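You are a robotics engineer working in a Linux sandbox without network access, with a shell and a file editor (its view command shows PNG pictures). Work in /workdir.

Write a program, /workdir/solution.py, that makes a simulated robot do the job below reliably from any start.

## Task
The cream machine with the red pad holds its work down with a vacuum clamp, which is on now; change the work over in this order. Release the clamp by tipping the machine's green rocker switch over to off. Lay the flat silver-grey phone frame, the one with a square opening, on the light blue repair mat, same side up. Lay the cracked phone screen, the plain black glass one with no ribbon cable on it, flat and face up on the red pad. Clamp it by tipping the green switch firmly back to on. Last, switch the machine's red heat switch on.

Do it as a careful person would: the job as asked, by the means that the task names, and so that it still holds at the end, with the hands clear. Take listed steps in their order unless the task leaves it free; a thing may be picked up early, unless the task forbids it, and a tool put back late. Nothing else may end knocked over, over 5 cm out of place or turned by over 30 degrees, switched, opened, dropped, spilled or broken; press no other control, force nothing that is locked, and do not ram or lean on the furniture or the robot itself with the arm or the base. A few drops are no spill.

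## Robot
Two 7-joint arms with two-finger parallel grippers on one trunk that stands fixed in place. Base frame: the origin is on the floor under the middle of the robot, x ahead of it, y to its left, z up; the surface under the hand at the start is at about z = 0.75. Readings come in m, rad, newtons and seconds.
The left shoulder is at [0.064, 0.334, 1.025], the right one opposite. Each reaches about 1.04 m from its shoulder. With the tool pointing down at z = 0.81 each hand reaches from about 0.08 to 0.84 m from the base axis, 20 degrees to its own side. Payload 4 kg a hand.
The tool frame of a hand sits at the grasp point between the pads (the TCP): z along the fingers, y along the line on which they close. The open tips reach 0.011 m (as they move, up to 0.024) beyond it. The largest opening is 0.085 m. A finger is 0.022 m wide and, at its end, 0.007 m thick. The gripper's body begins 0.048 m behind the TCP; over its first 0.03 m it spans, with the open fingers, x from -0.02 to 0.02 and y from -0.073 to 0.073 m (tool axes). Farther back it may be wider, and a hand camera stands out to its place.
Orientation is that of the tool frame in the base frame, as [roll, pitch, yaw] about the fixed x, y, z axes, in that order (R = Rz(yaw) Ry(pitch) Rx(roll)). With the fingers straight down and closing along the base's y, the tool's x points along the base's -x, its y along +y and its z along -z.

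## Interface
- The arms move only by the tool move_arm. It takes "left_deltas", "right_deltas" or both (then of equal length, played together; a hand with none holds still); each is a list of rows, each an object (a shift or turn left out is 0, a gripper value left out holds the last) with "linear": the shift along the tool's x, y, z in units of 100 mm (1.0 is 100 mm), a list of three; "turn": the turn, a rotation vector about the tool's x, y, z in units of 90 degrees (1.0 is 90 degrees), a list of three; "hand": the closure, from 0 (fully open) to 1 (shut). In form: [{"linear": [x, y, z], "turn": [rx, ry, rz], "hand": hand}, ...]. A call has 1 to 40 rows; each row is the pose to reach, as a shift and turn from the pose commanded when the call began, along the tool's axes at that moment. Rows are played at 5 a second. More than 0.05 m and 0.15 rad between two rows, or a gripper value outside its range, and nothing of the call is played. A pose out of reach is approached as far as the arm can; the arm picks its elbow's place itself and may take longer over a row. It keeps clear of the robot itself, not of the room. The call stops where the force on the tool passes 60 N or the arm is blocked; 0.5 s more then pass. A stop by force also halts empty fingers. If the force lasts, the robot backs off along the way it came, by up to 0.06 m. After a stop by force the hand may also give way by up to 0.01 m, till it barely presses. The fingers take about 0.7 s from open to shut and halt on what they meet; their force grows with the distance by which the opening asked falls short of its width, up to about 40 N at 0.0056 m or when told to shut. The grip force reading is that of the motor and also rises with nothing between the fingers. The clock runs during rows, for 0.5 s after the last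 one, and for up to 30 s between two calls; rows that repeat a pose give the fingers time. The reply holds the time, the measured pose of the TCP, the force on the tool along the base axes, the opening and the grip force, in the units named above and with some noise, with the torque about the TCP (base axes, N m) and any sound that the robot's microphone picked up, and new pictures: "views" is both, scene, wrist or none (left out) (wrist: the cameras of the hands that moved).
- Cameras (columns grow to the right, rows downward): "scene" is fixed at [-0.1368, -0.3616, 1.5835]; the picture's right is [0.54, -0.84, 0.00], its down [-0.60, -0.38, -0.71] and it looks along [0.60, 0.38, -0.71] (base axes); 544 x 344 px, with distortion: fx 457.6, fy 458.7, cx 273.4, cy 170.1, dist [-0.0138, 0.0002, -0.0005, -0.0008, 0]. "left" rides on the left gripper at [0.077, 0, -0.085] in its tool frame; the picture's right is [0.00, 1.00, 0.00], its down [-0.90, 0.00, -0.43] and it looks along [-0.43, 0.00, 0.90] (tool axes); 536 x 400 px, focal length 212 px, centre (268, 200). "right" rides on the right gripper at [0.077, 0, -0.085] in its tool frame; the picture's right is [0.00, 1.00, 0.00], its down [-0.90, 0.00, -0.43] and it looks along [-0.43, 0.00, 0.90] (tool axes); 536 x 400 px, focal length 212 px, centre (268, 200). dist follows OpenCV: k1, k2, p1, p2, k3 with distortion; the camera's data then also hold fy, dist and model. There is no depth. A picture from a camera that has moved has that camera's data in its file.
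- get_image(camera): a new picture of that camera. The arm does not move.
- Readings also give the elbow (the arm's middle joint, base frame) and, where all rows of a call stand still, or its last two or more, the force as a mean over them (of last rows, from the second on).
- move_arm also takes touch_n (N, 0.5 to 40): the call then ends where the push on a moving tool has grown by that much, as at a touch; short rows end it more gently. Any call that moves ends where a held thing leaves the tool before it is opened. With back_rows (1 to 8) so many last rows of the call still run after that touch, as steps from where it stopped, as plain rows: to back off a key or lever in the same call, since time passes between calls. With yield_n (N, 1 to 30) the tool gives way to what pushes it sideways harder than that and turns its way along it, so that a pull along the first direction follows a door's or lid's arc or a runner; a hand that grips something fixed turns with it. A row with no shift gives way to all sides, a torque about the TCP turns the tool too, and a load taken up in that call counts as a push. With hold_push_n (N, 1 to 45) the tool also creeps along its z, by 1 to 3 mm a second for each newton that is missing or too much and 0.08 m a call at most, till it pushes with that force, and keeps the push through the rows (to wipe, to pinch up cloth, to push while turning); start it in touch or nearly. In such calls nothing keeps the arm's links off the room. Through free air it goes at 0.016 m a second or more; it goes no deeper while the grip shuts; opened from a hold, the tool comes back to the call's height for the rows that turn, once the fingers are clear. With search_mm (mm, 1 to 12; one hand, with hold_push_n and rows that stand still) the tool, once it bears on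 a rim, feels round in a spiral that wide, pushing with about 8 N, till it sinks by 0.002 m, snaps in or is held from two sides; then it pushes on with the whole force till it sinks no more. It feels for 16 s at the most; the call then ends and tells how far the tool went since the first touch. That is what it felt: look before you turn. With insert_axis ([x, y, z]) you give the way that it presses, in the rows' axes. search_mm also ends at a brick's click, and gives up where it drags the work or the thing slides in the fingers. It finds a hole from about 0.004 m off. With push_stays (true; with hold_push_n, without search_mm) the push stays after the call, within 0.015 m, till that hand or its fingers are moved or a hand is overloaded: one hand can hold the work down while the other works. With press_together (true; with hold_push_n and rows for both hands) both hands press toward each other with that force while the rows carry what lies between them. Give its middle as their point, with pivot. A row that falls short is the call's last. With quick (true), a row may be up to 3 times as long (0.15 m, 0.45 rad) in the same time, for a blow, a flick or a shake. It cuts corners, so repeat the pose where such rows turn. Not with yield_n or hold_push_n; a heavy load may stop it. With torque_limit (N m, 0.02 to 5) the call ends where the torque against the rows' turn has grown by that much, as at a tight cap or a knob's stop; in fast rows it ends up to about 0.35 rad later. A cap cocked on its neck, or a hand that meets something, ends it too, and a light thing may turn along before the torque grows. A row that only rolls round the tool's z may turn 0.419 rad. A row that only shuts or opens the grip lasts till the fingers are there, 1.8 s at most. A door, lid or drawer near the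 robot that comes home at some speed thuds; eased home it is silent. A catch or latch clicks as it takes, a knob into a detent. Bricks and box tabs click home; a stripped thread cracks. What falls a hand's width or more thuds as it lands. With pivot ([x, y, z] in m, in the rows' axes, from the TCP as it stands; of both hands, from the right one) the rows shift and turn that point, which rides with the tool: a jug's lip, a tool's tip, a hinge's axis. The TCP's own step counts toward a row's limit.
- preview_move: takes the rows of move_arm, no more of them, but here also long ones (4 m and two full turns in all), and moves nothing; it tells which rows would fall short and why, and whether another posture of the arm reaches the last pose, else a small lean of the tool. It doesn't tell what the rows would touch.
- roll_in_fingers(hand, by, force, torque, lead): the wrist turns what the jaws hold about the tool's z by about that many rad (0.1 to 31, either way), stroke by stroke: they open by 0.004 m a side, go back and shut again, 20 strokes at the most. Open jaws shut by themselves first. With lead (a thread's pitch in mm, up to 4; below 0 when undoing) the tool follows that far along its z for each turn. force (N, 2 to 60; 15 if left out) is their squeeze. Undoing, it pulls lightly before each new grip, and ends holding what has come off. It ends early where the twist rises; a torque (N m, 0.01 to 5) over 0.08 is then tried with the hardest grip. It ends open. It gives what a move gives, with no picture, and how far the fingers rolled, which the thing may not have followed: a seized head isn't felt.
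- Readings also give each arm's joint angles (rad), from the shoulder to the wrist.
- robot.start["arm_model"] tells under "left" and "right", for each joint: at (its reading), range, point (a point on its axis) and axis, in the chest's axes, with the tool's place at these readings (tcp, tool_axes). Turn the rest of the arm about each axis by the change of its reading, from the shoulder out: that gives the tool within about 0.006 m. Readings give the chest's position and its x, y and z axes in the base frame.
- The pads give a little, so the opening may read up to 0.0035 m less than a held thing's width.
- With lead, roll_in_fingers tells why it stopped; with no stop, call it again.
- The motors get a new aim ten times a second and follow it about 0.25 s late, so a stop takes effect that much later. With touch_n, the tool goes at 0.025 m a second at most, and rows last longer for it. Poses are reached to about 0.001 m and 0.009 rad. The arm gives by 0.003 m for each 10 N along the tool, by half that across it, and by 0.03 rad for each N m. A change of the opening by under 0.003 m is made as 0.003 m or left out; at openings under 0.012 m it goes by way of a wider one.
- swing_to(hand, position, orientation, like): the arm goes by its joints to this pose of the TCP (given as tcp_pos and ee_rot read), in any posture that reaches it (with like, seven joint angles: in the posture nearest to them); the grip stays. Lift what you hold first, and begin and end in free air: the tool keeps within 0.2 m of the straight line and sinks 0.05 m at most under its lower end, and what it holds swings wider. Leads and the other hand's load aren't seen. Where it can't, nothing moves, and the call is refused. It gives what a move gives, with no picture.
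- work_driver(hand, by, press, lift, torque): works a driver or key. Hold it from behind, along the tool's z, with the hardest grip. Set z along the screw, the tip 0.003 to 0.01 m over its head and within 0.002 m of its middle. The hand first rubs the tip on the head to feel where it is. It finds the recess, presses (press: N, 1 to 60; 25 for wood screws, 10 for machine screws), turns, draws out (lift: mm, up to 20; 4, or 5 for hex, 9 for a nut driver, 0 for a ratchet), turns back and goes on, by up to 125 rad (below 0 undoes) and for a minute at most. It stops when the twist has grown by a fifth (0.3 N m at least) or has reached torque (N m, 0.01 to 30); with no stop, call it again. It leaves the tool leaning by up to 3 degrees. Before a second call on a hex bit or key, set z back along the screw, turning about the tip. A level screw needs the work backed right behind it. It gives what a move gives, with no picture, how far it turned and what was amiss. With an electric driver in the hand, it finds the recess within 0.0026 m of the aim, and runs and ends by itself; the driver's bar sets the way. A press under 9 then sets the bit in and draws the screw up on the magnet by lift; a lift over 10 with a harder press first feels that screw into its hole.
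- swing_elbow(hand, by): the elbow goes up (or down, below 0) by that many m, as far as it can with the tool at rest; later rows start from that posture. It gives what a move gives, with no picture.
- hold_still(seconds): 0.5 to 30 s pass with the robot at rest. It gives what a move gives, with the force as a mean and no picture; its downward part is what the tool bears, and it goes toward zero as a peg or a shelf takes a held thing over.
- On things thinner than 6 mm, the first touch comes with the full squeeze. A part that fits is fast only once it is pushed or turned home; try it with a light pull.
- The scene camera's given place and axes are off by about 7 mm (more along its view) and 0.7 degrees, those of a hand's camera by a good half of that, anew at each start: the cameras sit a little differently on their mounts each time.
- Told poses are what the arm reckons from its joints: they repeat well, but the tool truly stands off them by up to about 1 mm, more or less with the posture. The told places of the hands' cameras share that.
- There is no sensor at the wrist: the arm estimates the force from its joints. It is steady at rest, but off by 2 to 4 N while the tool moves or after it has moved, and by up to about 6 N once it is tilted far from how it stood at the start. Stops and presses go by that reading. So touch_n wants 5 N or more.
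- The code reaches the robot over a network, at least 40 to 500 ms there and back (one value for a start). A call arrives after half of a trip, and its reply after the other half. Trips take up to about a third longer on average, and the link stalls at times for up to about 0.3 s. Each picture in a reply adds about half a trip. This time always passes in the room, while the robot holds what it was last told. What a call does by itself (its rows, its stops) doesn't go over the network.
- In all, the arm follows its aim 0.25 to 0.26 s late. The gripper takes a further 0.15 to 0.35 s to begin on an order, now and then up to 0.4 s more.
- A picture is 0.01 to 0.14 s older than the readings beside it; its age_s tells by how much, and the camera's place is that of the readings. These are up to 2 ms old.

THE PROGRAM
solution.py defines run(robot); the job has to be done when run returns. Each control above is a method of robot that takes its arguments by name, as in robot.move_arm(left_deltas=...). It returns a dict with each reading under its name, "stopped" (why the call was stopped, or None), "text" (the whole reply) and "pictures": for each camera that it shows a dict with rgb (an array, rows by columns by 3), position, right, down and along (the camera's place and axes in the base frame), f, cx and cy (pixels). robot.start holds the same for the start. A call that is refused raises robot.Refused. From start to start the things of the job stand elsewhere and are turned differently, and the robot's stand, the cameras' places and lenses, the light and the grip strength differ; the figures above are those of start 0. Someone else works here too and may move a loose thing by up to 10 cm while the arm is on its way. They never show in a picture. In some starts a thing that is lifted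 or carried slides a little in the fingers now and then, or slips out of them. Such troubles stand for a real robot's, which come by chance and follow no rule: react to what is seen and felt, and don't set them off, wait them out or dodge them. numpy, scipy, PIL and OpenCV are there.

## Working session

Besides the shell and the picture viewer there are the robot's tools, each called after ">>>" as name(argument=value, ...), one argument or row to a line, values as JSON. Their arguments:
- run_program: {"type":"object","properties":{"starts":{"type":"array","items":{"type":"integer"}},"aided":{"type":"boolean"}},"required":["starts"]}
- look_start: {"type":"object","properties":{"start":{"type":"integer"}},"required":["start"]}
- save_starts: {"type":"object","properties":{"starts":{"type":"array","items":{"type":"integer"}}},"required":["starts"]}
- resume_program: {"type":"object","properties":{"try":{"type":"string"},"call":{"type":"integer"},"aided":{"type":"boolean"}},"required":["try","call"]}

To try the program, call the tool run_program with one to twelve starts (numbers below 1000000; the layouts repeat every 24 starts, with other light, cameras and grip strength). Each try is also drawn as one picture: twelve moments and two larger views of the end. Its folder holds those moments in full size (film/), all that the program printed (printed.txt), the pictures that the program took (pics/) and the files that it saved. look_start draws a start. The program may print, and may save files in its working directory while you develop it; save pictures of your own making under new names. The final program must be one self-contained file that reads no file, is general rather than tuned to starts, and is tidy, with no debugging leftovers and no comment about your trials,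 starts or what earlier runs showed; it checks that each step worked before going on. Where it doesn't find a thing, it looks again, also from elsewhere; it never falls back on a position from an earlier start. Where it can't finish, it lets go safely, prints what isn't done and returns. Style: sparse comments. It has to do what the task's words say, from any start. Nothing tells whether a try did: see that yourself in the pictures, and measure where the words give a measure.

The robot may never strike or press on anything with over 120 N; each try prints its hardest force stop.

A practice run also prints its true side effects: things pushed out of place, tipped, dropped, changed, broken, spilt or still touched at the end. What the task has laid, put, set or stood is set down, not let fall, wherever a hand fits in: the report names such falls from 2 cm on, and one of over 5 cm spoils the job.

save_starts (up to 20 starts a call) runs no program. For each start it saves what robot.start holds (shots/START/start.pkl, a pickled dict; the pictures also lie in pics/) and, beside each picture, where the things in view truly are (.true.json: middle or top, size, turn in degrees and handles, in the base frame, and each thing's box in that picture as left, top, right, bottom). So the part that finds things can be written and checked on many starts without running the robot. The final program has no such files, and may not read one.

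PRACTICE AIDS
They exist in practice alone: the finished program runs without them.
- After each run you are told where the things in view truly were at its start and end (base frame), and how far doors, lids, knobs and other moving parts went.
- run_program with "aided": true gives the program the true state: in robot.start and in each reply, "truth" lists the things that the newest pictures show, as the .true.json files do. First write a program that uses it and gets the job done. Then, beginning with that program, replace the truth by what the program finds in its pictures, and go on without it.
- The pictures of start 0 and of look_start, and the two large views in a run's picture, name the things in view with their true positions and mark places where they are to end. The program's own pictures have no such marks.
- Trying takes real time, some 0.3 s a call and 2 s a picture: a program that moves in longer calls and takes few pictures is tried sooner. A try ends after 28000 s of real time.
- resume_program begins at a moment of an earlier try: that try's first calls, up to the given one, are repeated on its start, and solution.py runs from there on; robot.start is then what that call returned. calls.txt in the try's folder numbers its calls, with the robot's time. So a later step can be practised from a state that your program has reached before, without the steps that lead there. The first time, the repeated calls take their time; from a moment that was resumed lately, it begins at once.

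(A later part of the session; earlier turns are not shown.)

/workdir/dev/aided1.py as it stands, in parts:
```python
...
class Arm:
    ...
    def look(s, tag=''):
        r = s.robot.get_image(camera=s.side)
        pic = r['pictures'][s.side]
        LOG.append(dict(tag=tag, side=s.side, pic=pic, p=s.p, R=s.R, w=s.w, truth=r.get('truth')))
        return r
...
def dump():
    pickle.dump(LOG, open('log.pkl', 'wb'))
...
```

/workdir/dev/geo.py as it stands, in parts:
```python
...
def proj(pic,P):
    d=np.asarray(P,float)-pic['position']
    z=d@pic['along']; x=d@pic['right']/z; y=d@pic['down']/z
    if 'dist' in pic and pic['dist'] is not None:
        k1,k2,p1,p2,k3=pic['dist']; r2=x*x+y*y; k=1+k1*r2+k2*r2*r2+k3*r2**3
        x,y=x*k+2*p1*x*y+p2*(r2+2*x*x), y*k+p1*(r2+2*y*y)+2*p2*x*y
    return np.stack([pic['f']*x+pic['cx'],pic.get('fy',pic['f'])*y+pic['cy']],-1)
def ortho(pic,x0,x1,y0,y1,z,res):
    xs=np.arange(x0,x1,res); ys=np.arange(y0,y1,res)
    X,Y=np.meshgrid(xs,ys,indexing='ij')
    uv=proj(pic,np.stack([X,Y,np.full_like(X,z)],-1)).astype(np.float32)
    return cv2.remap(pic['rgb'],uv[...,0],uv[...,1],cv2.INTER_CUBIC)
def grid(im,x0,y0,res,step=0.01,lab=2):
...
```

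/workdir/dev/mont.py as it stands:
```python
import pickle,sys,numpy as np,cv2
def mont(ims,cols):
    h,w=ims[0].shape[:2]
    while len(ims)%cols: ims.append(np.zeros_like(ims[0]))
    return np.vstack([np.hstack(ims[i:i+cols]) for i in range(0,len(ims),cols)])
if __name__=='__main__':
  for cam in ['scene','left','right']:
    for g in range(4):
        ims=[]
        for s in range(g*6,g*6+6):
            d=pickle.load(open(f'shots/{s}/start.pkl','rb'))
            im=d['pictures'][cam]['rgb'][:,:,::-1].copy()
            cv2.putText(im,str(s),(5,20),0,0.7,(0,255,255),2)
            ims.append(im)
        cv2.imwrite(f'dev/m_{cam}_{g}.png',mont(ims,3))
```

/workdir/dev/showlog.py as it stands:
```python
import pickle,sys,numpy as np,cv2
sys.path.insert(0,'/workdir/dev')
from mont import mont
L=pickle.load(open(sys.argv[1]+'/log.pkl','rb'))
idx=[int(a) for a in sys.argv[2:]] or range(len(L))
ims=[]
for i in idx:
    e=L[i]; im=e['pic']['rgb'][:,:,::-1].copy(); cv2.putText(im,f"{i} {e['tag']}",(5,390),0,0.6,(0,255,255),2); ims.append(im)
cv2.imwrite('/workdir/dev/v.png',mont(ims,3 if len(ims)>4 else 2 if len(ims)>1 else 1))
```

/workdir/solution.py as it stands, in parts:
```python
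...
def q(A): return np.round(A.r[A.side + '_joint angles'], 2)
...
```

View /workdir/runs/019_start4/film.png

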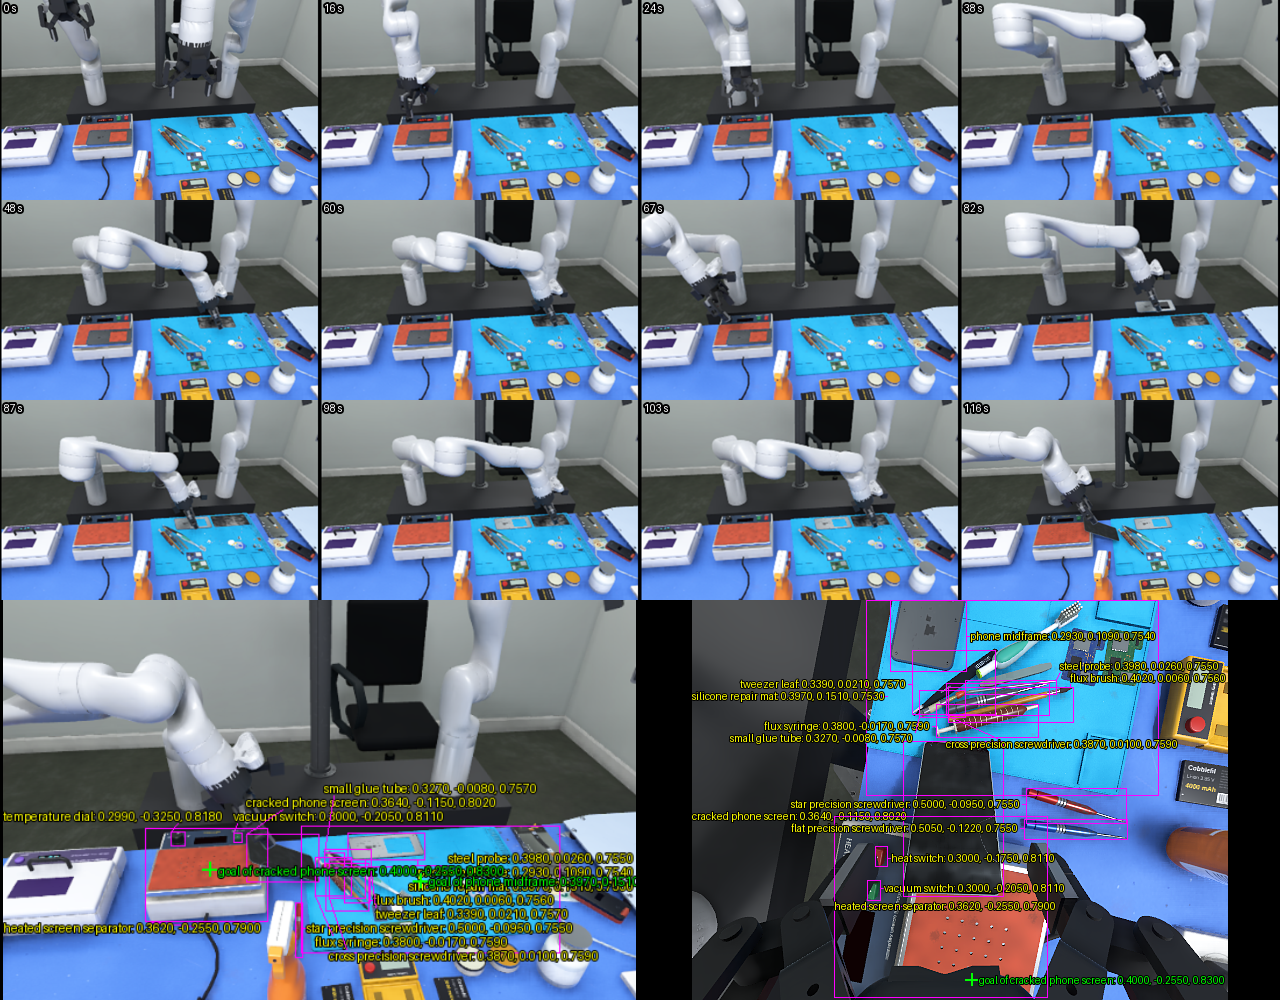

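```bash
cd /workdir && cp solution.py dev/aided2.py
cat > dev/cal.py <<'EOF'
import pickle,sys,glob,time,itertools,numpy as np,cv2
from scipy.spatial.transform import Rotation as Rot
from scipy.optimize import least_squares
sys.path.insert(0,'/workdir/dev')
def axes(pic): return np.array([pic['right'],pic['down'],pic['along']],float).T
def calib(pics,verbose=True):
    sift=cv2.SIFT_create(1500,contrastThreshold=0.03)
    F=[]
    for p in pics:
        g=cv2.cvtColor(p['rgb'],cv2.COLOR_RGB2GRAY)
        k,d=sift.detectAndCompute(g,None)
        uv=np.array([a.pt for a in k])
        r=np.c_[(uv-[p['cx'],p['cy']])/p['f'],np.ones(len(uv))]
        F.append((r/np.linalg.norm(r,axis=1,keepdims=True),d))
    I,J,A,B=[],[],[],[]
    for i,j in itertools.combinations(range(len(pics)),2):
        for m,n in cv2.BFMatcher().knnMatch(F[i][1],F[j][1],2):
            if m.distance<0.75*n.distance:
                I.append(i);J.append(j);A.append(F[i][0][m.queryIdx]);B.append(F[j][0][m.trainIdx])
    I,J,A,B=map(np.array,(I,J,A,B))
    Rs=np.array([axes(p) for p in pics]); Ps=np.array([p['position'] for p in pics])
    def gaps(x):
        R=Rs@Rot.from_rotvec(x[3:]).as_matrix(); P=Ps+Rs@x[:3]
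        a=np.einsum('nij,nj->ni',R[I],A); b=np.einsum('nij,nj->ni',R[J],B)
        n=np.cross(a,b); s=np.linalg.norm(n,axis=1); d=P[J]-P[I]
        t=np.sum(np.cross(d,b)*n,1)/s**2
        e=np.sum(d*n,1)/np.sqrt(np.sum(np.cross(d,a)**2+np.cross(d,b)**2,1))
        return e*212,t,s
    x=np.zeros(6)
    for lim in (30,3,1,0.8):
        e,t,s=gaps(x); ok=(abs(e)<lim)&(t>0.08)&(t<1.5)
        f=lambda x: np.r_[gaps(x)[0][ok],x/[.004,.004,.004,.008,.008,.008]*0.3]
        sol=least_squares(f,x,loss='soft_l1',f_scale=0.3,x_scale=0.004); x=sol.x
    sd=np.sqrt(np.diag(np.linalg.inv(sol.jac.T@sol.jac)))*0.3
    if verbose: print('n',len(I),ok.sum(),'rms %.2f'%gaps(x)[0][ok].std(),(x*1e3).round(1),(sd*1e3).round(2))
    return x
if __name__=='__main__':
  for r in sorted(glob.glob('runs/01[89]*')):
    L=pickle.load(open(r+'/log.pkl','rb')); L=[e for e in L if e['side']=='right']
    print(r); t=time.time()
    calib([e['pic'] for e in L if e['tag'] in('survey','c1','c2','c3','c4')])
    calib([e['pic'] for e in L if e['tag'] in('c1','c2','c3','c4')])
    calib([e['pic'] for e in L[:15] if e['tag'] in('survey','c1','c2','c3','c4','mat','pad','phone m')][:8])
EOF
python dev/cal.py
```

```text
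runs/018_start19
n 611 355 rms 0.24 [-1.5  0.5 -6.8  0.4  2.3 -0.5] [0.1  0.15 0.31 0.58 0.41 1.05]
n 407 273 rms 0.23 [-1.4  0.1 -6.5 -0.9  2.  -0.5] [0.11 0.22 0.34 0.85 0.49 1.11]
n 1362 695 rms 0.26 [-1.4  0.6 -6.8  0.9  2.   0.7] [0.08 0.11 0.25 0.41 0.31 0.52]
runs/018_start2
n 493 238 rms 0.27 [ 1.1  1.1 -2.  -8.7  8.3  4.6] [0.14 0.2  0.35 0.7  0.48 1.09]
n 336 193 rms 0.27 [ 1.1  1.3 -1.9 -7.9  8.1  6.3] [0.16 0.23 0.39 0.83 0.59 1.21]
n 1403 585 rms 0.27 [ 1.   1.1 -2.  -8.2  8.4  5. ] [0.13 0.14 0.32 0.46 0.42 0.58]
runs/019_start16
n 1181 617 rms 0.32 [-1.9 -3.9  7.3  4.2 -3.8 -2.4] [0.09 0.12 0.29 0.5  0.38 0.79]
n 874 538 rms 0.30 [-1.8 -3.   7.6  8.1 -4.2 -9.2] [0.1  0.15 0.35 0.62 0.42 1.48]
n 2521 1062 rms 0.31 [-1.7 -3.5  7.   6.7 -4.8 -2.3] [0.08 0.1  0.26 0.39 0.31 0.51]
runs/019_start3
n 859 502 rms 0.26 [ 4.  -2.9 -5.1 -2.8 -0.5  5.9] [0.09 0.15 0.48 0.57 0.33 0.95]
n 621 399 rms 0.24 [ 4.1 -2.4 -5.  -0.7 -0.7 -2.1] [0.09 0.18 0.71 0.69 0.33 1.48]
n 2012 833 rms 0.28 [ 4.  -2.4 -5.3 -0.3 -0.6  9.4] [0.08 0.12 0.41 0.46 0.3  0.65]
runs/019_start4
n 1246 823 rms 0.26 [ 4.3 -3.  -3.1 -6.4  1.2  2.1] [0.1  0.14 0.32 0.56 0.4  0.73]
n 1007 725 rms 0.22 [ 4.5 -3.2 -1.4 -7.7 -0.  15.2] [0.1  0.17 0.35 0.69 0.43 1.37]
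n 2624 1344 rms 0.27 [ 4.3 -2.7 -2.7 -5.4  0.8  3. ] [0.06 0.08 0.26 0.32 0.26 0.49]
runs/019_start5
n 918 475 rms 0.20 [ 1.7  2.2 -8.6  2.   3.6 -0.8] [0.15 0.16 0.38 0.65 0.6  0.92]
n 707 423 rms 0.20 [ 2.   2.2 -7.9  1.7  2.4  4.6] [0.16 0.17 0.45 0.71 0.68 1.81]
n 1967 830 rms 0.22 [ 1.9  2.4 -8.3  3.   2.8 -1.1] [0.1  0.1  0.3  0.4  0.38 0.56]
runs/019_start6
n 1119 566 rms 0.27 [ 2.6 -1.6  4.  -2.6  2.9  3. ] [0.09 0.14 0.41 0.57 0.38 0.85]
n 813 452 rms 0.23 [ 2.8 -2.   3.8 -4.5  1.8  9.7] [0.1  0.18 0.49 0.75 0.41 1.23]
n 2536 1015 rms 0.27 [ 2.7 -1.6  3.8 -3.1  2.7  1.7] [0.08 0.1  0.3  0.4  0.32 0.59]
runs/019_start7
n 1267 650 rms 0.24 [ -1.   -5.1   3.8  -1.8 -13.1   1.3] [0.08 0.11 0.41 0.45 0.34 0.84]
n 962 537 rms 0.23 [ -1.   -5.2   3.9  -2.1 -13.2   2.6] [0.09 0.14 0.47 0.59 0.36 1.21]
n 2834 1195 rms 0.26 [ -1.1  -5.1   3.7  -1.9 -12.9   1.6] [0.07 0.08 0.33 0.31 0.26 0.47]
```

```bash
cd /workdir && cat > dev/data.py <<'EOF'
import pickle,sys,glob,os,numpy as np,cv2
from scipy.spatial.transform import Rotation as Rot
sys.path.insert(0,'/workdir/dev')
from cal import calib,axes
def load(r):
    f=r+'/cal.pkl'
    L=pickle.load(open(r+'/log.pkl','rb')); L=[e for e in L if e['side']=='right']
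    if not os.path.exists(f):
        pickle.dump(calib([e['pic'] for e in L[:15] if e['tag'] in('survey','c1','c2','c3','c4','mat','pad','phone m')][:8],False),open(f,'wb'))
    x=pickle.load(open(f,'rb'))
    for e in L:
        p=e['pic']; R=axes(p); q=dict(p); q['position']=np.array(p['position'])+R@x[:3]; R=R@Rot.from_rotvec(x[3:]).as_matrix()
        q['right'],q['down'],q['along']=R.T; e['cal']=q; e['x']=x
        e['T']={t['name']:t for t in e['truth'] or []}
    return L
EOF
cat > dev/t1.py <<'EOF'
from data import *
from geo import proj
from mont import mont
ims=[]
for r in ['runs/018_start2','runs/019_start5','runs/019_start16','runs/019_start7']:
    L=load(r)
    pl=[e for e in L if e['tag']=='placed']
    for e,n,z in [([e for e in L if e['tag']=='phone m'][0],'phone midframe',0.833),(pl[1],'phone midframe',.7555),([e for e in L if e['tag']=='cracked'][0],'cracked phone screen',.7548),(pl[2],'cracked phone screen',.832)]:
        t=e['T'][n]; a=np.radians(t['yaw']); u,v=np.meshgrid(np.arange(-.09,.09,.00045),np.arange(-.0495,.0495,.00045))
        P=np.stack([t['centre'][0]+u*np.cos(a)-v*np.sin(a),t['centre'][1]+u*np.sin(a)+v*np.cos(a),z+0*u],-1)
        uv=proj(e['cal'],P).astype(np.float32); im=cv2.remap(e['cal']['rgb'],uv[...,0],uv[...,1],cv2.INTER_CUBIC)[:,:,::-1].copy()
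        for k in range(-8,9): cv2.line(im,(int(200+k*22.22),0),(int(200+k*22.22),6 if k else 14),(0,255,255))
        for k in range(-4,5): cv2.line(im,(0,int(110+k*22.22)),(6 if k else 14,int(110+k*22.22)),(0,255,255))
        for su in(-1,1):
            for sv in(-1,1): cv2.circle(im,(int(round(200+su*t['size'][0]/2/.00045)),int(round(110+sv*.037/.00045))),1,(0,255,0))
        ims.append(im)
cv2.imwrite('dev/v.png',mont(ims,4))
EOF
python dev/t1.py
```

```text
(no output)
```

View /workdir/dev/v.png

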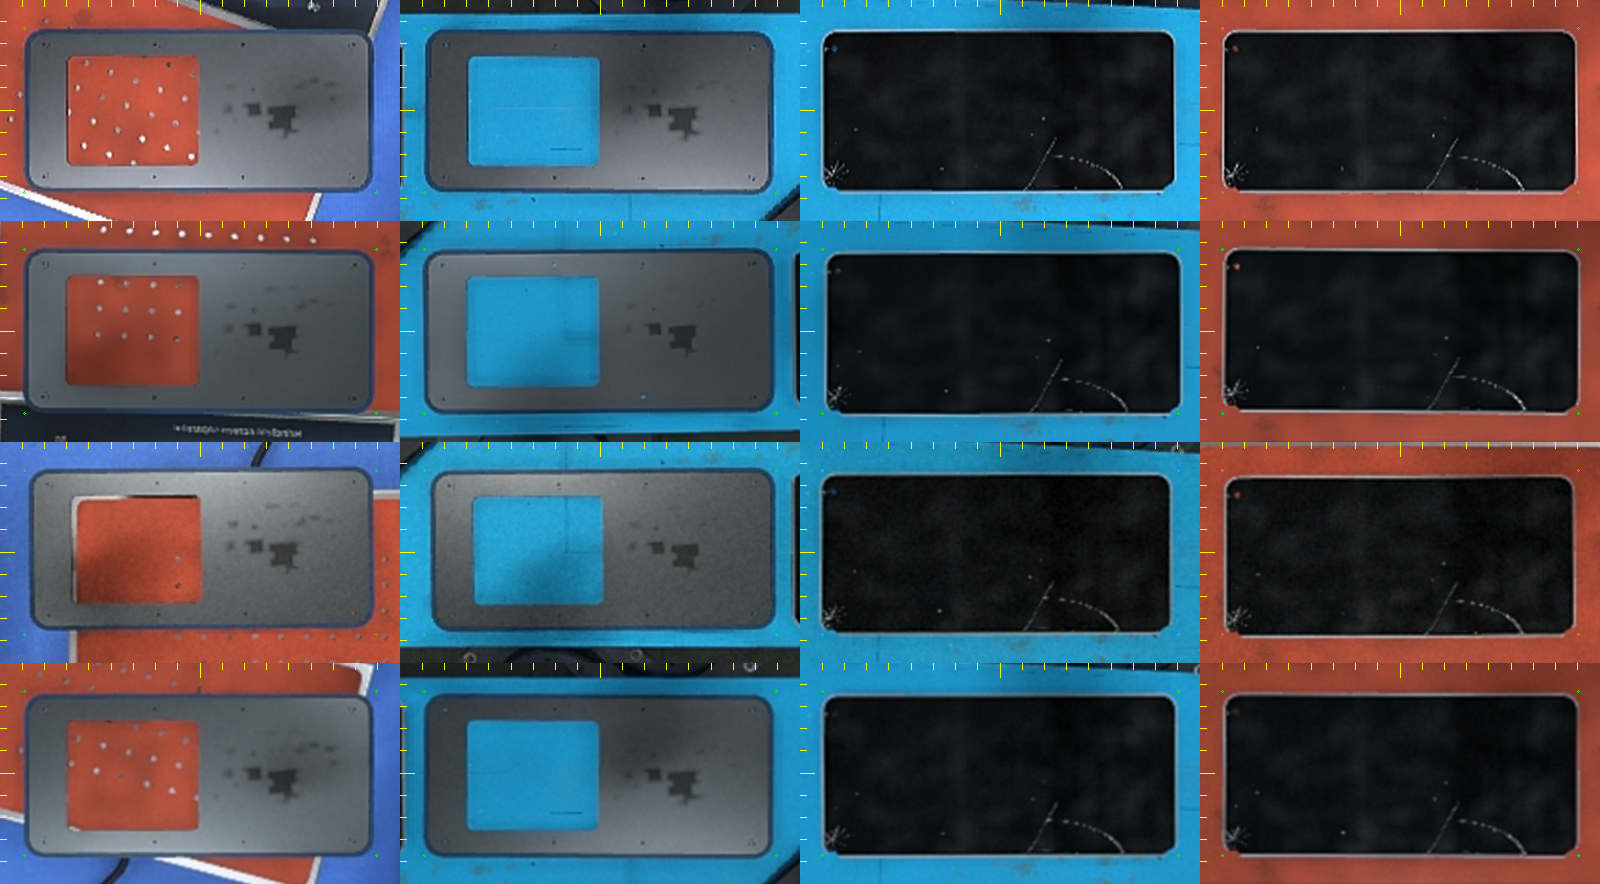

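```bash
cd /workdir && cat > dev/cal2.py <<'EOF'
import pickle,sys,glob,time,itertools,numpy as np,cv2
from scipy.spatial.transform import Rotation as Rot
from scipy.optimize import least_squares
sys.path.insert(0,'/workdir/dev')
def axes(pic): return np.array([pic['right'],pic['down'],pic['along']],float).T
def calib(pics,extra):
    sift=cv2.SIFT_create(1500,contrastThreshold=0.03,enable_precise_upscale=True)
    F=[]
    for p in pics:
        g=cv2.cvtColor(p['rgb'],cv2.COLOR_RGB2GRAY)
        k,d=sift.detectAndCompute(g,None)
        uv=np.array([a.pt for a in k])
        F.append(((uv+0.5-[p['cx'],p['cy']])/p['f'],d))
    I,J,A,B=[],[],[],[]
    for i,j in itertools.combinations(range(len(pics)),2):
        for m,n in cv2.BFMatcher().knnMatch(F[i][1],F[j][1],2):
            if m.distance<0.75*n.distance:
                I.append(i);J.append(j);A.append(F[i][0][m.queryIdx]);B.append(F[j][0][m.trainIdx])
    I,J,A,B=map(np.array,(I,J,A,B))
    Rs=np.array([axes(p) for p in pics]); Ps=np.array([p['position'] for p in pics])
    def ray(u,x):
        u=u+x[8:10]; u=u*(1+x[6]+x[7]*np.sum(u*u,1,keepdims=True)); r=np.c_[u,np.ones(len(u))]; return r/np.linalg.norm(r,axis=1,keepdims=True)
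    def gaps(x):
        R=Rs@Rot.from_rotvec(x[3:6]).as_matrix(); P=Ps+Rs@x[:3]
        a=np.einsum('nij,nj->ni',R[I],ray(A,x)); b=np.einsum('nij,nj->ni',R[J],ray(B,x))
        n=np.cross(a,b); s=np.linalg.norm(n,axis=1); d=P[J]-P[I]
        t=np.sum(np.cross(d,b)*n,1)/s**2
        e=np.sum(d*n,1)/np.sqrt(np.sum(np.cross(d,a)**2+np.cross(d,b)**2,1))
        return e*212,t,s
    for ex in extra:
      x=np.zeros(10)
      for lim in (30,3,1,0.8):
        e,t,s=gaps(x); ok=(abs(e)<lim)&(t>0.08)&(t<1.5)
        f=lambda x: np.r_[gaps(x)[0][ok],x/([.004,.004,.004,.008,.008,.008]+ex)*0.3]
        sol=least_squares(f,x,loss='soft_l1',f_scale=0.3,x_scale=0.004); x=sol.x
      sd=np.sqrt(np.diag(np.linalg.inv(sol.jac.T@sol.jac)))*0.3
      print('n',len(I),ok.sum(),'rms %.3f'%gaps(x)[0][ok].std(),(x*1e3).round(1),(sd*1e3).round(1)[[2,6,7,8,9]])
    return x
np.set_printoptions(suppress=True,linewidth=200)
for r in sorted(glob.glob('runs/01[89]*')):
    L=pickle.load(open(r+'/log.pkl','rb')); L=[e for e in L if e['side']=='right']
    print(r,L[0]['pic']['f'],L[0]['pic']['cx'],L[0]['pic']['cy']); z=1e-6
    calib([e['pic'] for e in L[:15] if e['tag'] in('survey','c1','c2','c3','c4','mat','pad','phone m')][:8],[[z,z,z,z],[.02,z,z,z],[.02,.02,.02,.02]])
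EOF
python dev/cal2.py
```

```text
runs/018_start19 211.9 268.0 200.0
n 1202 565 rms 0.263 [-1.6  0.3 -6.7  0.9  1.4  0.8  0.   0.  -0.  -0. ] [0.3 0.  0.  0.  0. ]
n 1202 562 rms 0.257 [-1.5  0.3 -6.5  0.8  1.2  0.8  2.5  0.   0.  -0. ] [0.3 1.6 0.  0.  0. ]
n 1202 564 rms 0.258 [-1.5  0.5 -6.7 -1.   0.7  1.1  1.7  0.1  0.4 -2.7] [0.4 1.7 1.3 0.9 1.1]
runs/018_start2 211.9 268.0 200.0
n 1129 547 rms 0.272 [ 0.8  0.9 -1.9 -7.9  8.6  4.5  0.  -0.   0.  -0. ] [0.3 0.  0.  0.  0. ]
n 1129 546 rms 0.270 [ 0.7  0.9 -1.9 -7.8  8.6  4.4  1.3 -0.   0.  -0. ] [0.3 1.8 0.  0.  0. ]
n 1129 545 rms 0.264 [ 0.4  1.  -1.4 -8.1  7.1  5.   4.2 -0.9  3.2 -0.3] [0.4 1.9 1.7 1.  1.1]
runs/019_start16 211.9 268.0 200.0
n 2282 932 rms 0.318 [-2.  -3.8  6.5  6.5 -4.9 -1.3  0.  -0.  -0.   0. ] [0.3 0.  0.  0.  0. ]
n 2282 934 rms 0.315 [-2.  -3.7  7.4  7.1 -4.9 -1.8  7.3 -0.  -0.   0. ] [0.3 1.6 0.  0.  0. ]
n 2282 931 rms 0.311 [-2.  -4.1  7.3  8.2 -4.5 -1.8  6.4 -3.1 -0.6  2.8] [0.4 1.5 1.7 0.8 0.9]
runs/019_start3 211.9 268.0 200.0
n 1894 829 rms 0.285 [ 3.9 -2.1 -4.3  1.8 -1.4  8.6  0.  -0.  -0.   0. ] [0.3 0.  0.  0.  0. ]
n 1894 827 rms 0.284 [ 3.9 -2.1 -3.6  2.  -1.4  8.9  3.6 -0.  -0.   0. ] [0.5 1.8 0.  0.  0. ]
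n 1894 834 rms 0.277 [ 4.4 -2.6 -3.9  2.1 -0.4  6.9  1.7 -8.  -3.1  2.3] [0.5 1.8 1.7 0.8 1. ]
runs/019_start4 211.9 268.0 200.0
n 2755 1357 rms 0.276 [ 4.2 -3.  -3.  -5.5  0.2  3.4  0.  -0.   0.  -0. ] [0.3 0.  0.  0.  0. ]
n 2755 1357 rms 0.276 [ 4.2 -3.  -2.4 -5.7  0.3  2.6  5.1 -0.   0.  -0. ] [0.4 1.7 0.  0.  0. ]
n 2755 1361 rms 0.271 [  3.9  -2.6  -4.   -7.2  -0.7   3.2   5.3 -13.6   2.3  -3.8] [0.4 1.7 1.8 0.8 0.8]
runs/019_start5 211.9 268.0 200.0
n 1644 785 rms 0.220 [ 1.7  2.3 -8.4  3.7  2.7 -0.3 -0.  -0.   0.  -0. ] [0.3 0.  0.  0.  0. ]
n 1644 787 rms 0.219 [ 1.7  2.3 -9.1  3.6  2.7  0.6 -4.6  0.   0.  -0. ] [0.5 2.2 0.  0.  0. ]
n 1644 787 rms 0.219 [ 1.7  2.5 -9.2  3.3  2.5  0.5 -4.4 -0.2  0.2 -0.9] [0.5 2.3 2.5 1.1 1.1]
runs/019_start6 211.9 268.0 200.0
n 2341 953 rms 0.273 [ 2.5 -1.8  3.8 -2.8  2.2  1.1 -0.  -0.   0.  -0. ] [0.3 0.  0.  0.  0. ]
n 2341 951 rms 0.270 [ 2.5 -2.   3.2 -3.3  2.2  1.5 -3.9 -0.   0.  -0. ] [0.4 1.6 0.  0.  0. ]
n 2341 950 rms 0.261 [ 2.2 -1.5  2.9 -4.7  0.7  1.6 -2.4 -0.7  3.  -3.8] [0.4 1.7 1.7 0.7 1.2]
runs/019_start7 211.9 268.0 200.0
n 2675 1161 rms 0.238 [ -1.3  -5.3   3.7  -1.2 -13.2   2.5  -0.    0.   -0.   -0. ] [0.3 0.  0.  0.  0. ]
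n 2675 1162 rms 0.238 [ -1.2  -5.3   2.7  -1.5 -13.3   2.8  -4.7   0.   -0.   -0. ] [0.4 1.4 0.  0.  0. ]
n 2675 1164 rms 0.239 [ -1.1  -5.2   2.9  -1.6 -13.2   2.3  -4.8   2.3  -0.8  -0.5] [0.4 1.4 1.3 0.6 0.8]
```

```bash
cd /workdir && python -c "
import pickle
for r in (4,6):
  L=pickle.load(open(f'runs/019_start{r}/log.pkl','rb'))
  print([(i,e['tag']) for i,e in enumerate(L)])
"; python dev/showlog.py runs/019_start4 0 1 3 -3 -2 -1
```

```text
[(0, 'left'), (1, 'survey'), (2, 'c1'), (3, 'c2'), (4, 'c3'), (5, 'c4'), (6, 'switch'), (7, 'mat'), (8, 'cracked'), (9, 'hover'), (10, 'held'), (11, 'carry'), (12, 'held low'), (13, 'placed'), (14, 'mat'), (15, 'pad'), (16, 'phone m'), (17, 'hover'), (18, 'held'), (19, 'carry'), (20, 'held low'), (21, 'placed'), (22, 'mat'), (23, 'cracked'), (24, 'hover'), (25, 'held'), (26, 'carry'), (27, 'lost'), (28, 'after'), (29, 'cracked')]
[(0, 'left'), (1, 'survey'), (2, 'c1'), (3, 'c2'), (4, 'c3'), (5, 'c4'), (6, 'switch'), (7, 'mat'), (8, 'cracked'), (9, 'hover'), (10, 'held'), (11, 'carry'), (12, 'held low'), (13, 'placed'), (14, 'mat'), (15, 'pad'), (16, 'phone m'), (17, 'hover'), (18, 'held'), (19, 'carry'), (20, 'lost'), (21, 'after'), (22, 'phone m'), (23, 'hover'), (24, 'held'), (25, 'carry'), (26, 'held low'), (27, 'placed'), (28, 'mat'), (29, 'cracked'), (30, 'hover'), (31, 'held'), (32, 'carry'), (33, 'held low'), (34, 'placed'), (35, 'switch'), (36, 'switch')]
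```

View /workdir/dev/v.png

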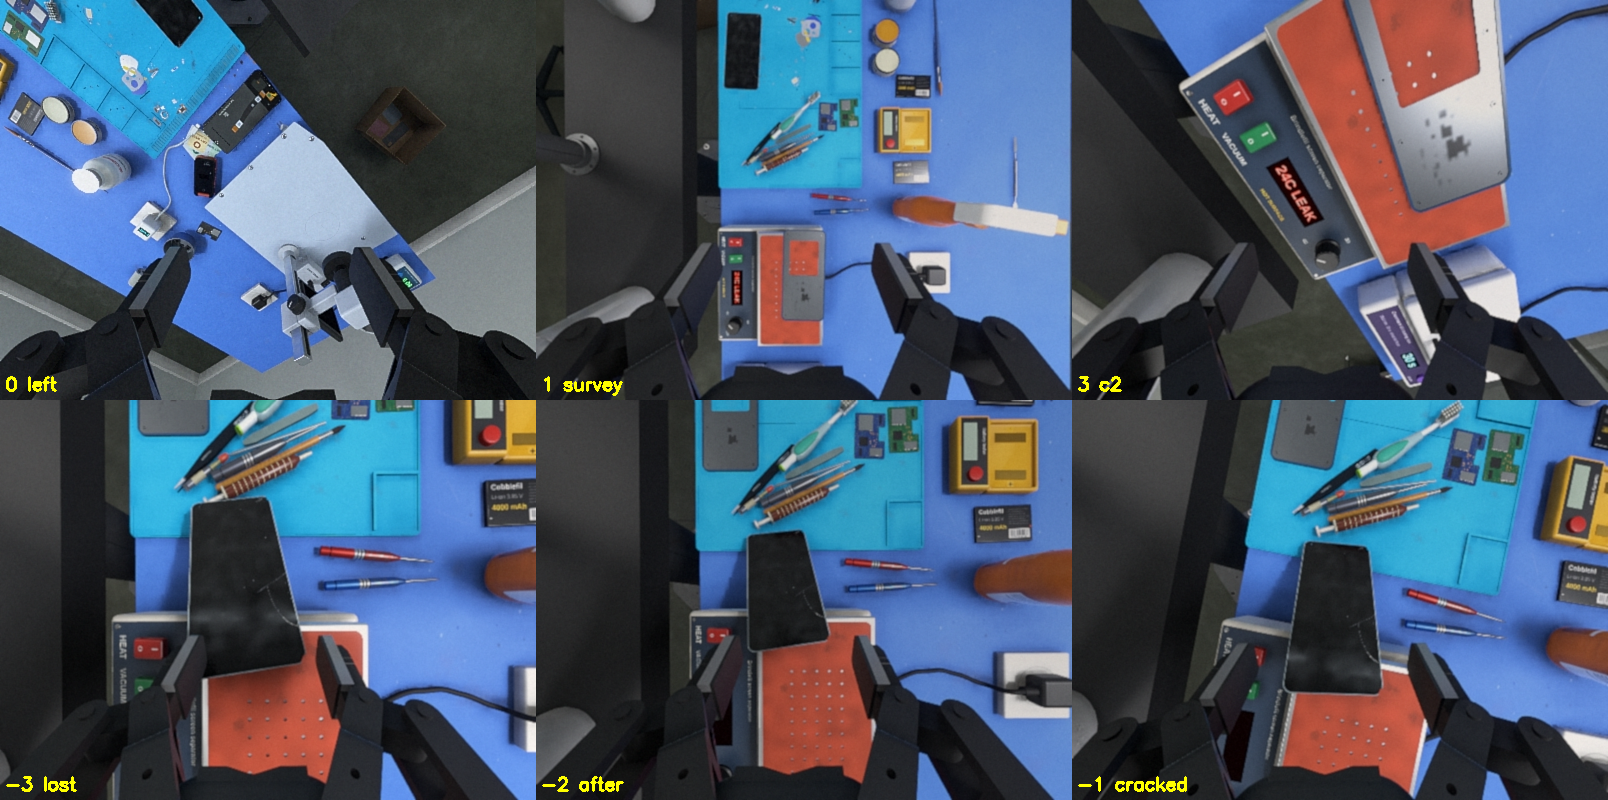

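```bash
cd /workdir && cat > dev/t2.py <<'EOF'
from data import *
import json
seen={}
for r in glob.glob('runs/01[89]*'):
    L=pickle.load(open(r+'/log.pkl','rb'))
    mat=[t for e in L for t in e['truth'] if t['name']=='silicone repair mat'][0]['centre']
    for e in L:
        for t in e['truth']:
            if 'centre' in t and t['name'] not in('phone midframe','cracked phone screen'):
                d=np.round(np.array(t['centre'])-[mat[0],mat[1],0],3); seen.setdefault((t['name'],tuple(np.round(d[:2]/.05))),(d,t.get('size'),t.get('yaw')))
for s in range(40):
    T=[t for f in glob.glob(f'shots/{s}/pics/*.true.json') for t in (lambda j: j if isinstance(j,list) else j['things'])(json.load(open(f)))]
    m=[t for t in T if t['name']=='silicone repair mat']
    if not m: continue
    mat=m[0]['centre']
    for t in T:
        if 'centre' in t and t['name'] not in('phone midframe','cracked phone screen'):
            d=np.round(np.array(t['centre'])-[mat[0],mat[1],0],3); seen.setdefault((t['name'],tuple(np.round(d[:2]/.05))),(d,t.get('size'),t.get('yaw')))
for k,v in sorted(seen.items(),key=lambda kv:kv[1][0][1]): print(k[0],*v)
from geo import ortho,grid
from mont import mont
ims=[]
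for r in ['runs/019_start16','runs/019_start5']:
    L=load(r); e=[e for e in L if e['tag']=='mat'][0]; m=e['T']['silicone repair mat']['centre']
    im=ortho(e['cal'],m[0]-.17,m[0]+.17,m[1]-.24,m[1]+.24,.753,.0006)
    ims.append(grid(im,-.17,-.24,.0006,.05,1))
cv2.imwrite('dev/v.png',mont(ims,2))
EOF
python dev/t2.py
```

```text
curing start button [-0.081 -0.781  0.798] None None
uv curing box plug [ 0.288 -0.761  0.765] [0.036, 0.04, 0.043] -90.0
uv curing box cord [ 0.17  -0.754  0.759] None None
curing box lid [ 0.007 -0.701  0.804] None None
uv curing box [-0.021 -0.701  0.773] [0.22, 0.182, 0.046] -90.0
temperature dial [-0.098 -0.476  0.818] None None
heated screen separator [-0.035 -0.406  0.79 ] [0.21, 0.195, 0.08] -90.0
heated screen separator plug [ 0.288 -0.401  0.765] [0.036, 0.04, 0.043] -90.0
heated screen separator cord [ 0.164 -0.396  0.76 ] None None
vacuum switch [-0.097 -0.356  0.811] None None
heat switch [-0.097 -0.326  0.811] None None
glass cleaner spray trigger [ 0.293 -0.276  0.93 ] None None
flat precision screwdriver [ 0.108 -0.273  0.755] [0.118, 0.013, 0.011] 3.0
glass cleaner spray [ 0.263 -0.271  0.862] [0.099, 0.052, 0.225] 170.0
star precision screwdriver [ 0.103 -0.246  0.755] [0.118, 0.013, 0.011] -6.0
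phone battery [ 0.253 -0.191  0.752] [0.074, 0.048, 0.005] 2.0
flux syringe [-0.017 -0.168  0.759] [0.117, 0.013, 0.013] 26.0
small glue tube [-0.07  -0.159  0.757] [0.056, 0.008, 0.007] -142.0
flux brush [ 0.005 -0.145  0.756] [0.146, 0.008, 0.007] 26.0
cross precision screwdriver [-0.01  -0.141  0.759] [0.118, 0.013, 0.012] 26.0
test button [ 0.202 -0.137  0.77 ] None None
black tweezers [-0.06  -0.133  0.754] [0.122, 0.011, 0.002] -132.0
tweezer leaf [-0.058 -0.13   0.757] None None
steel probe [ 0.001 -0.126  0.755] [0.105, 0.004, 0.004] 18.0
steel probe [ 0.001 -0.125  0.755] [0.105, 0.004, 0.004] 18.0
nylon pry stick [ 0.005 -0.111  0.754] [0.085, 0.009, 0.003] 26.0
battery tester [ 0.237 -0.106  0.759] [0.092, 0.108, 0.018] -90.0
cleaning brush [ 0.011 -0.076  0.761] [0.135, 0.02, 0.018] 45.0
phone circuit board [ 0.078 -0.076  0.754] [0.06, 0.04, 0.002] -92.0
cleaning brush [ 0.011 -0.075  0.761] [0.135, 0.02, 0.018] 45.0
phone circuit board [ 0.079 -0.075  0.754] [0.06, 0.04, 0.002] -92.0
silicone repair mat [0.    0.    0.753] [0.45, 0.3, 0.006] -90.0
sim eject pin [0.014 0.    0.753] [0.02, 0.015, 0.001] -90.0
sim card [0.009 0.001 0.753] [0.014, 0.014, 0.001] -90.0
glass chip [0.025 0.066 0.753] [0.009, 0.006, 0.001] -90.0
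steel opening pick [0.027 0.088 0.753] [0.033, 0.032, 0.0] -90.0
polyimide tape strip [0.035 0.095 0.754] [0.026, 0.013, 0.0] -90.0
camera lens cover [0.043 0.108 0.755] [0.034, 0.038, 0.001] -90.0
contact clip [0.007 0.119 0.753] [0.004, 0.004, 0.001] -90.0
antenna wire [-0.002  0.119  0.753] [0.008, 0.008, 0.001] -90.0
plastic opening pick [0.045 0.12  0.753] [0.033, 0.028, 0.001] -30.0
polyimide tape scrap [0.025 0.122 0.753] [0.006, 0.005, 0.0] -90.0
side key [0.002 0.125 0.754] [0.011, 0.018, 0.001] -90.0
side key [0.002 0.126 0.754] [0.011, 0.018, 0.001] -90.0
glass chip [0.026 0.128 0.753] [0.007, 0.005, 0.001] -90.0
speaker mesh strip [0.006 0.131 0.753] [0.004, 0.017, 0.001] -90.0
old glue string [0.05  0.138 0.754] [0.007, 0.027, 0.002] -90.0
label scrap [-0.029  0.153  0.753] [0.007, 0.014, 0.0] -90.0
connector bracket [0.018 0.185 0.753] [0.01, 0.008, 0.0] -90.0
sensor flex board [0.018 0.204 0.755] [0.015, 0.017, 0.002] -90.0
charging plug [0.031 0.248 0.755] [0.012, 0.006, 0.027] 93.0
double wipe sachet [0.041 0.28  0.752] [0.079, 0.049, 0.001] -75.0
spare phone display [-0.06   0.296  0.761] [0.073, 0.163, 0.003] -91.0
flip phone lid [0.099 0.331 0.764] None None
focus knob [0.075 0.587 0.962] None None
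microscope head [0.02  0.619 0.961] None None
```

View /workdir/dev/v.png

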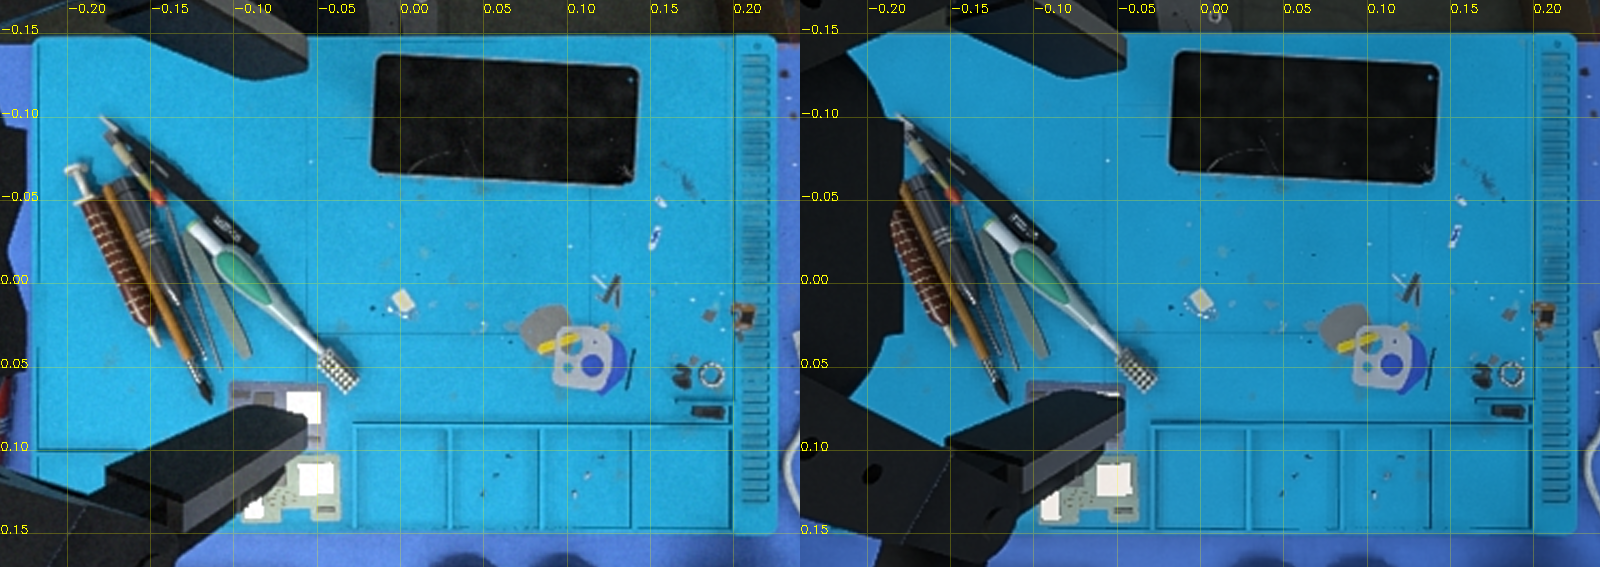

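```bash
cd /workdir && cat > dev/t3.py <<'EOF'
from data import *
import json
from geo import proj
from collections import defaultdict
S=defaultdict(list)
poly=np.array([(0,280),(150,215),(212,212),(212,310),(324,310),(324,212),(386,215),(536,280),(536,400),(0,400)])
M=np.ones((400,536),np.uint8); cv2.fillPoly(M,[poly],0)
def add(pic,mat,fr,sc):
    m=np.array([mat[0],mat[1],0]); pad=m+[.003,-.406,.83]
    P={'mat':m+[-.03,.05,.753],'mat2':m+[-.09,-.08,.753],'bench':m+[-.03,-.25,.75],'bench2':m+[.17,-.34,.75],'green':pad+[-.1,.054,-.016],'red':pad+[-.1,.084,-.016],'panel':pad+[-.075,.065,-.022]}
    if fr:
        a=np.radians(fr['yaw']); d=np.array([np.cos(a),np.sin(a),0])
        if fr['centre'][2]>.82: P['pad']=fr['centre']-.015*d
        P['frame']=fr['centre']+.06*d; P['frame2']=fr['centre']-.069*d
    if sc: P['screen']=np.array(sc['centre'])
    b=cv2.blur(pic['rgb'],(2,2)).astype(np.float32); hsv=cv2.cvtColor(b,cv2.COLOR_RGB2HSV)
    for k,p in P.items():
        u,v=np.round(proj(pic,p)-.5).astype(int)
        if 0<=u<536 and 0<=v<400 and M[v,u]:
            h,s,val=hsv[v,u]; S[k].append((h-360*(h>300),s*val/(val+25),val))
for r in glob.glob('runs/01[89]*'):
    L=load(r); mat=L[0]['T']['silicone repair mat']['centre']
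    for e in L:
        if e['tag'] in('survey','c1','c2','c3','c4','pad','phone m'): add(e['cal'],mat,e['T'].get('phone midframe'),e['T'].get('cracked phone screen'))
np.set_printoptions(suppress=True,linewidth=200,precision=2)
def rep():
  for k,v in S.items(): v=np.array(v); print(k,len(v),*[np.percentile(v[:,i],[0,5,50,95,100]).round(2 if i==1 else 0) for i in range(3)])
rep(); S.clear(); print()
for s in range(40):
    d=pickle.load(open(f'shots/{s}/start.pkl','rb'))
    T={t['name']:t for f in glob.glob(f'shots/{s}/pics/*.true.json') for t in (lambda j: j if isinstance(j,list) else j['things'])(json.load(open(f)))}
    for c in('left','right'): add(d['pictures'][c],T['silicone repair mat']['centre'],T.get('phone midframe'),T.get('cracked phone screen'))
rep()
EOF
python dev/t3.py
```

```text
mat 8 [195. 195. 197. 198. 198.] [0.73 0.73 0.75 0.77 0.77] [175. 181. 209. 233. 234.]
mat2 19 [195. 195. 196. 198. 198.] [0.69 0.71 0.76 0.77 0.77] [173. 173. 208. 228. 229.]
bench 47 [217. 218. 219. 220. 220.] [0.52 0.53 0.57 0.59 0.6 ] [160. 183. 212. 230. 231.]
bench2 37 [212. 217. 219. 220. 221.] [0.08 0.48 0.54 0.57 0.57] [171. 196. 224. 248. 253.]
green 55 [139. 141. 144. 149. 159.] [0.32 0.39 0.51 0.55 0.57] [ 84.  97. 125. 142. 154.]
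red 55 [-21.  -0.   2.   3.   4.] [0.23 0.51 0.61 0.66 0.67] [ 96. 131. 173. 189. 195.]
panel 56 [209. 210. 214. 217. 219.] [0.19 0.23 0.27 0.31 0.32] [59. 62. 74. 83. 88.]
pad 50 [  8.   9.  10.  12. 180.] [0.02 0.55 0.57 0.6  0.6 ] [100. 144. 180. 202. 205.]
frame 47 [  0. 160. 202. 218. 220.] [0.   0.02 0.07 0.11 0.12] [ 76.  80. 120. 230. 255.]
frame2 44 [  0. 158. 204. 220. 220.] [0.   0.04 0.08 0.12 0.12] [ 72.  81. 118. 237. 254.]
screen 11 [135. 158. 200. 210. 210.] [0.02 0.03 0.07 0.09 0.09] [23. 23. 31. 42. 42.]

mat 65 [188. 195. 197. 199. 200.] [0.69 0.72 0.75 0.78 0.79] [165. 191. 215. 253. 255.]
mat2 73 [189. 194. 197. 199. 200.] [0.69 0.71 0.75 0.77 0.78] [176. 186. 211. 252. 255.]
bench 80 [  9. 217. 219. 221. 260.] [0.07 0.52 0.56 0.6  0.62] [ 67. 176. 213. 253. 255.]
green 76 [134. 138. 145. 172. 211.] [0.27 0.3  0.41 0.51 0.58] [ 35.  58. 130. 170. 200.]
red 76 [-41. -16.   2.   3. 214.] [0.2  0.31 0.55 0.66 0.69] [ 61.  72. 164. 216. 255.]
panel 78 [206. 209. 213. 218. 219.] [0.1  0.17 0.25 0.32 0.38] [ 41.  55.  79.  97. 113.]
pad 80 [ 6.  7. 10. 11. 12.] [0.3  0.43 0.56 0.6  0.61] [125. 158. 179. 219. 241.]
frame 80 [-15. 118. 203. 225. 240.] [0.   0.01 0.07 0.14 0.18] [ 68.  74. 129. 246. 255.]
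frame2 77 [-33. -13. 204. 250. 300.] [0.01 0.02 0.08 0.2  0.31] [ 72.  81. 118. 231. 245.]
screen 58 [165. 180. 200. 223. 240.] [0.02 0.04 0.08 0.13 0.15] [17. 19. 29. 66. 92.]
bench2 46 [215. 216. 219. 220. 221.] [0.46 0.49 0.54 0.58 0.61] [196. 203. 233. 255. 255.]
```

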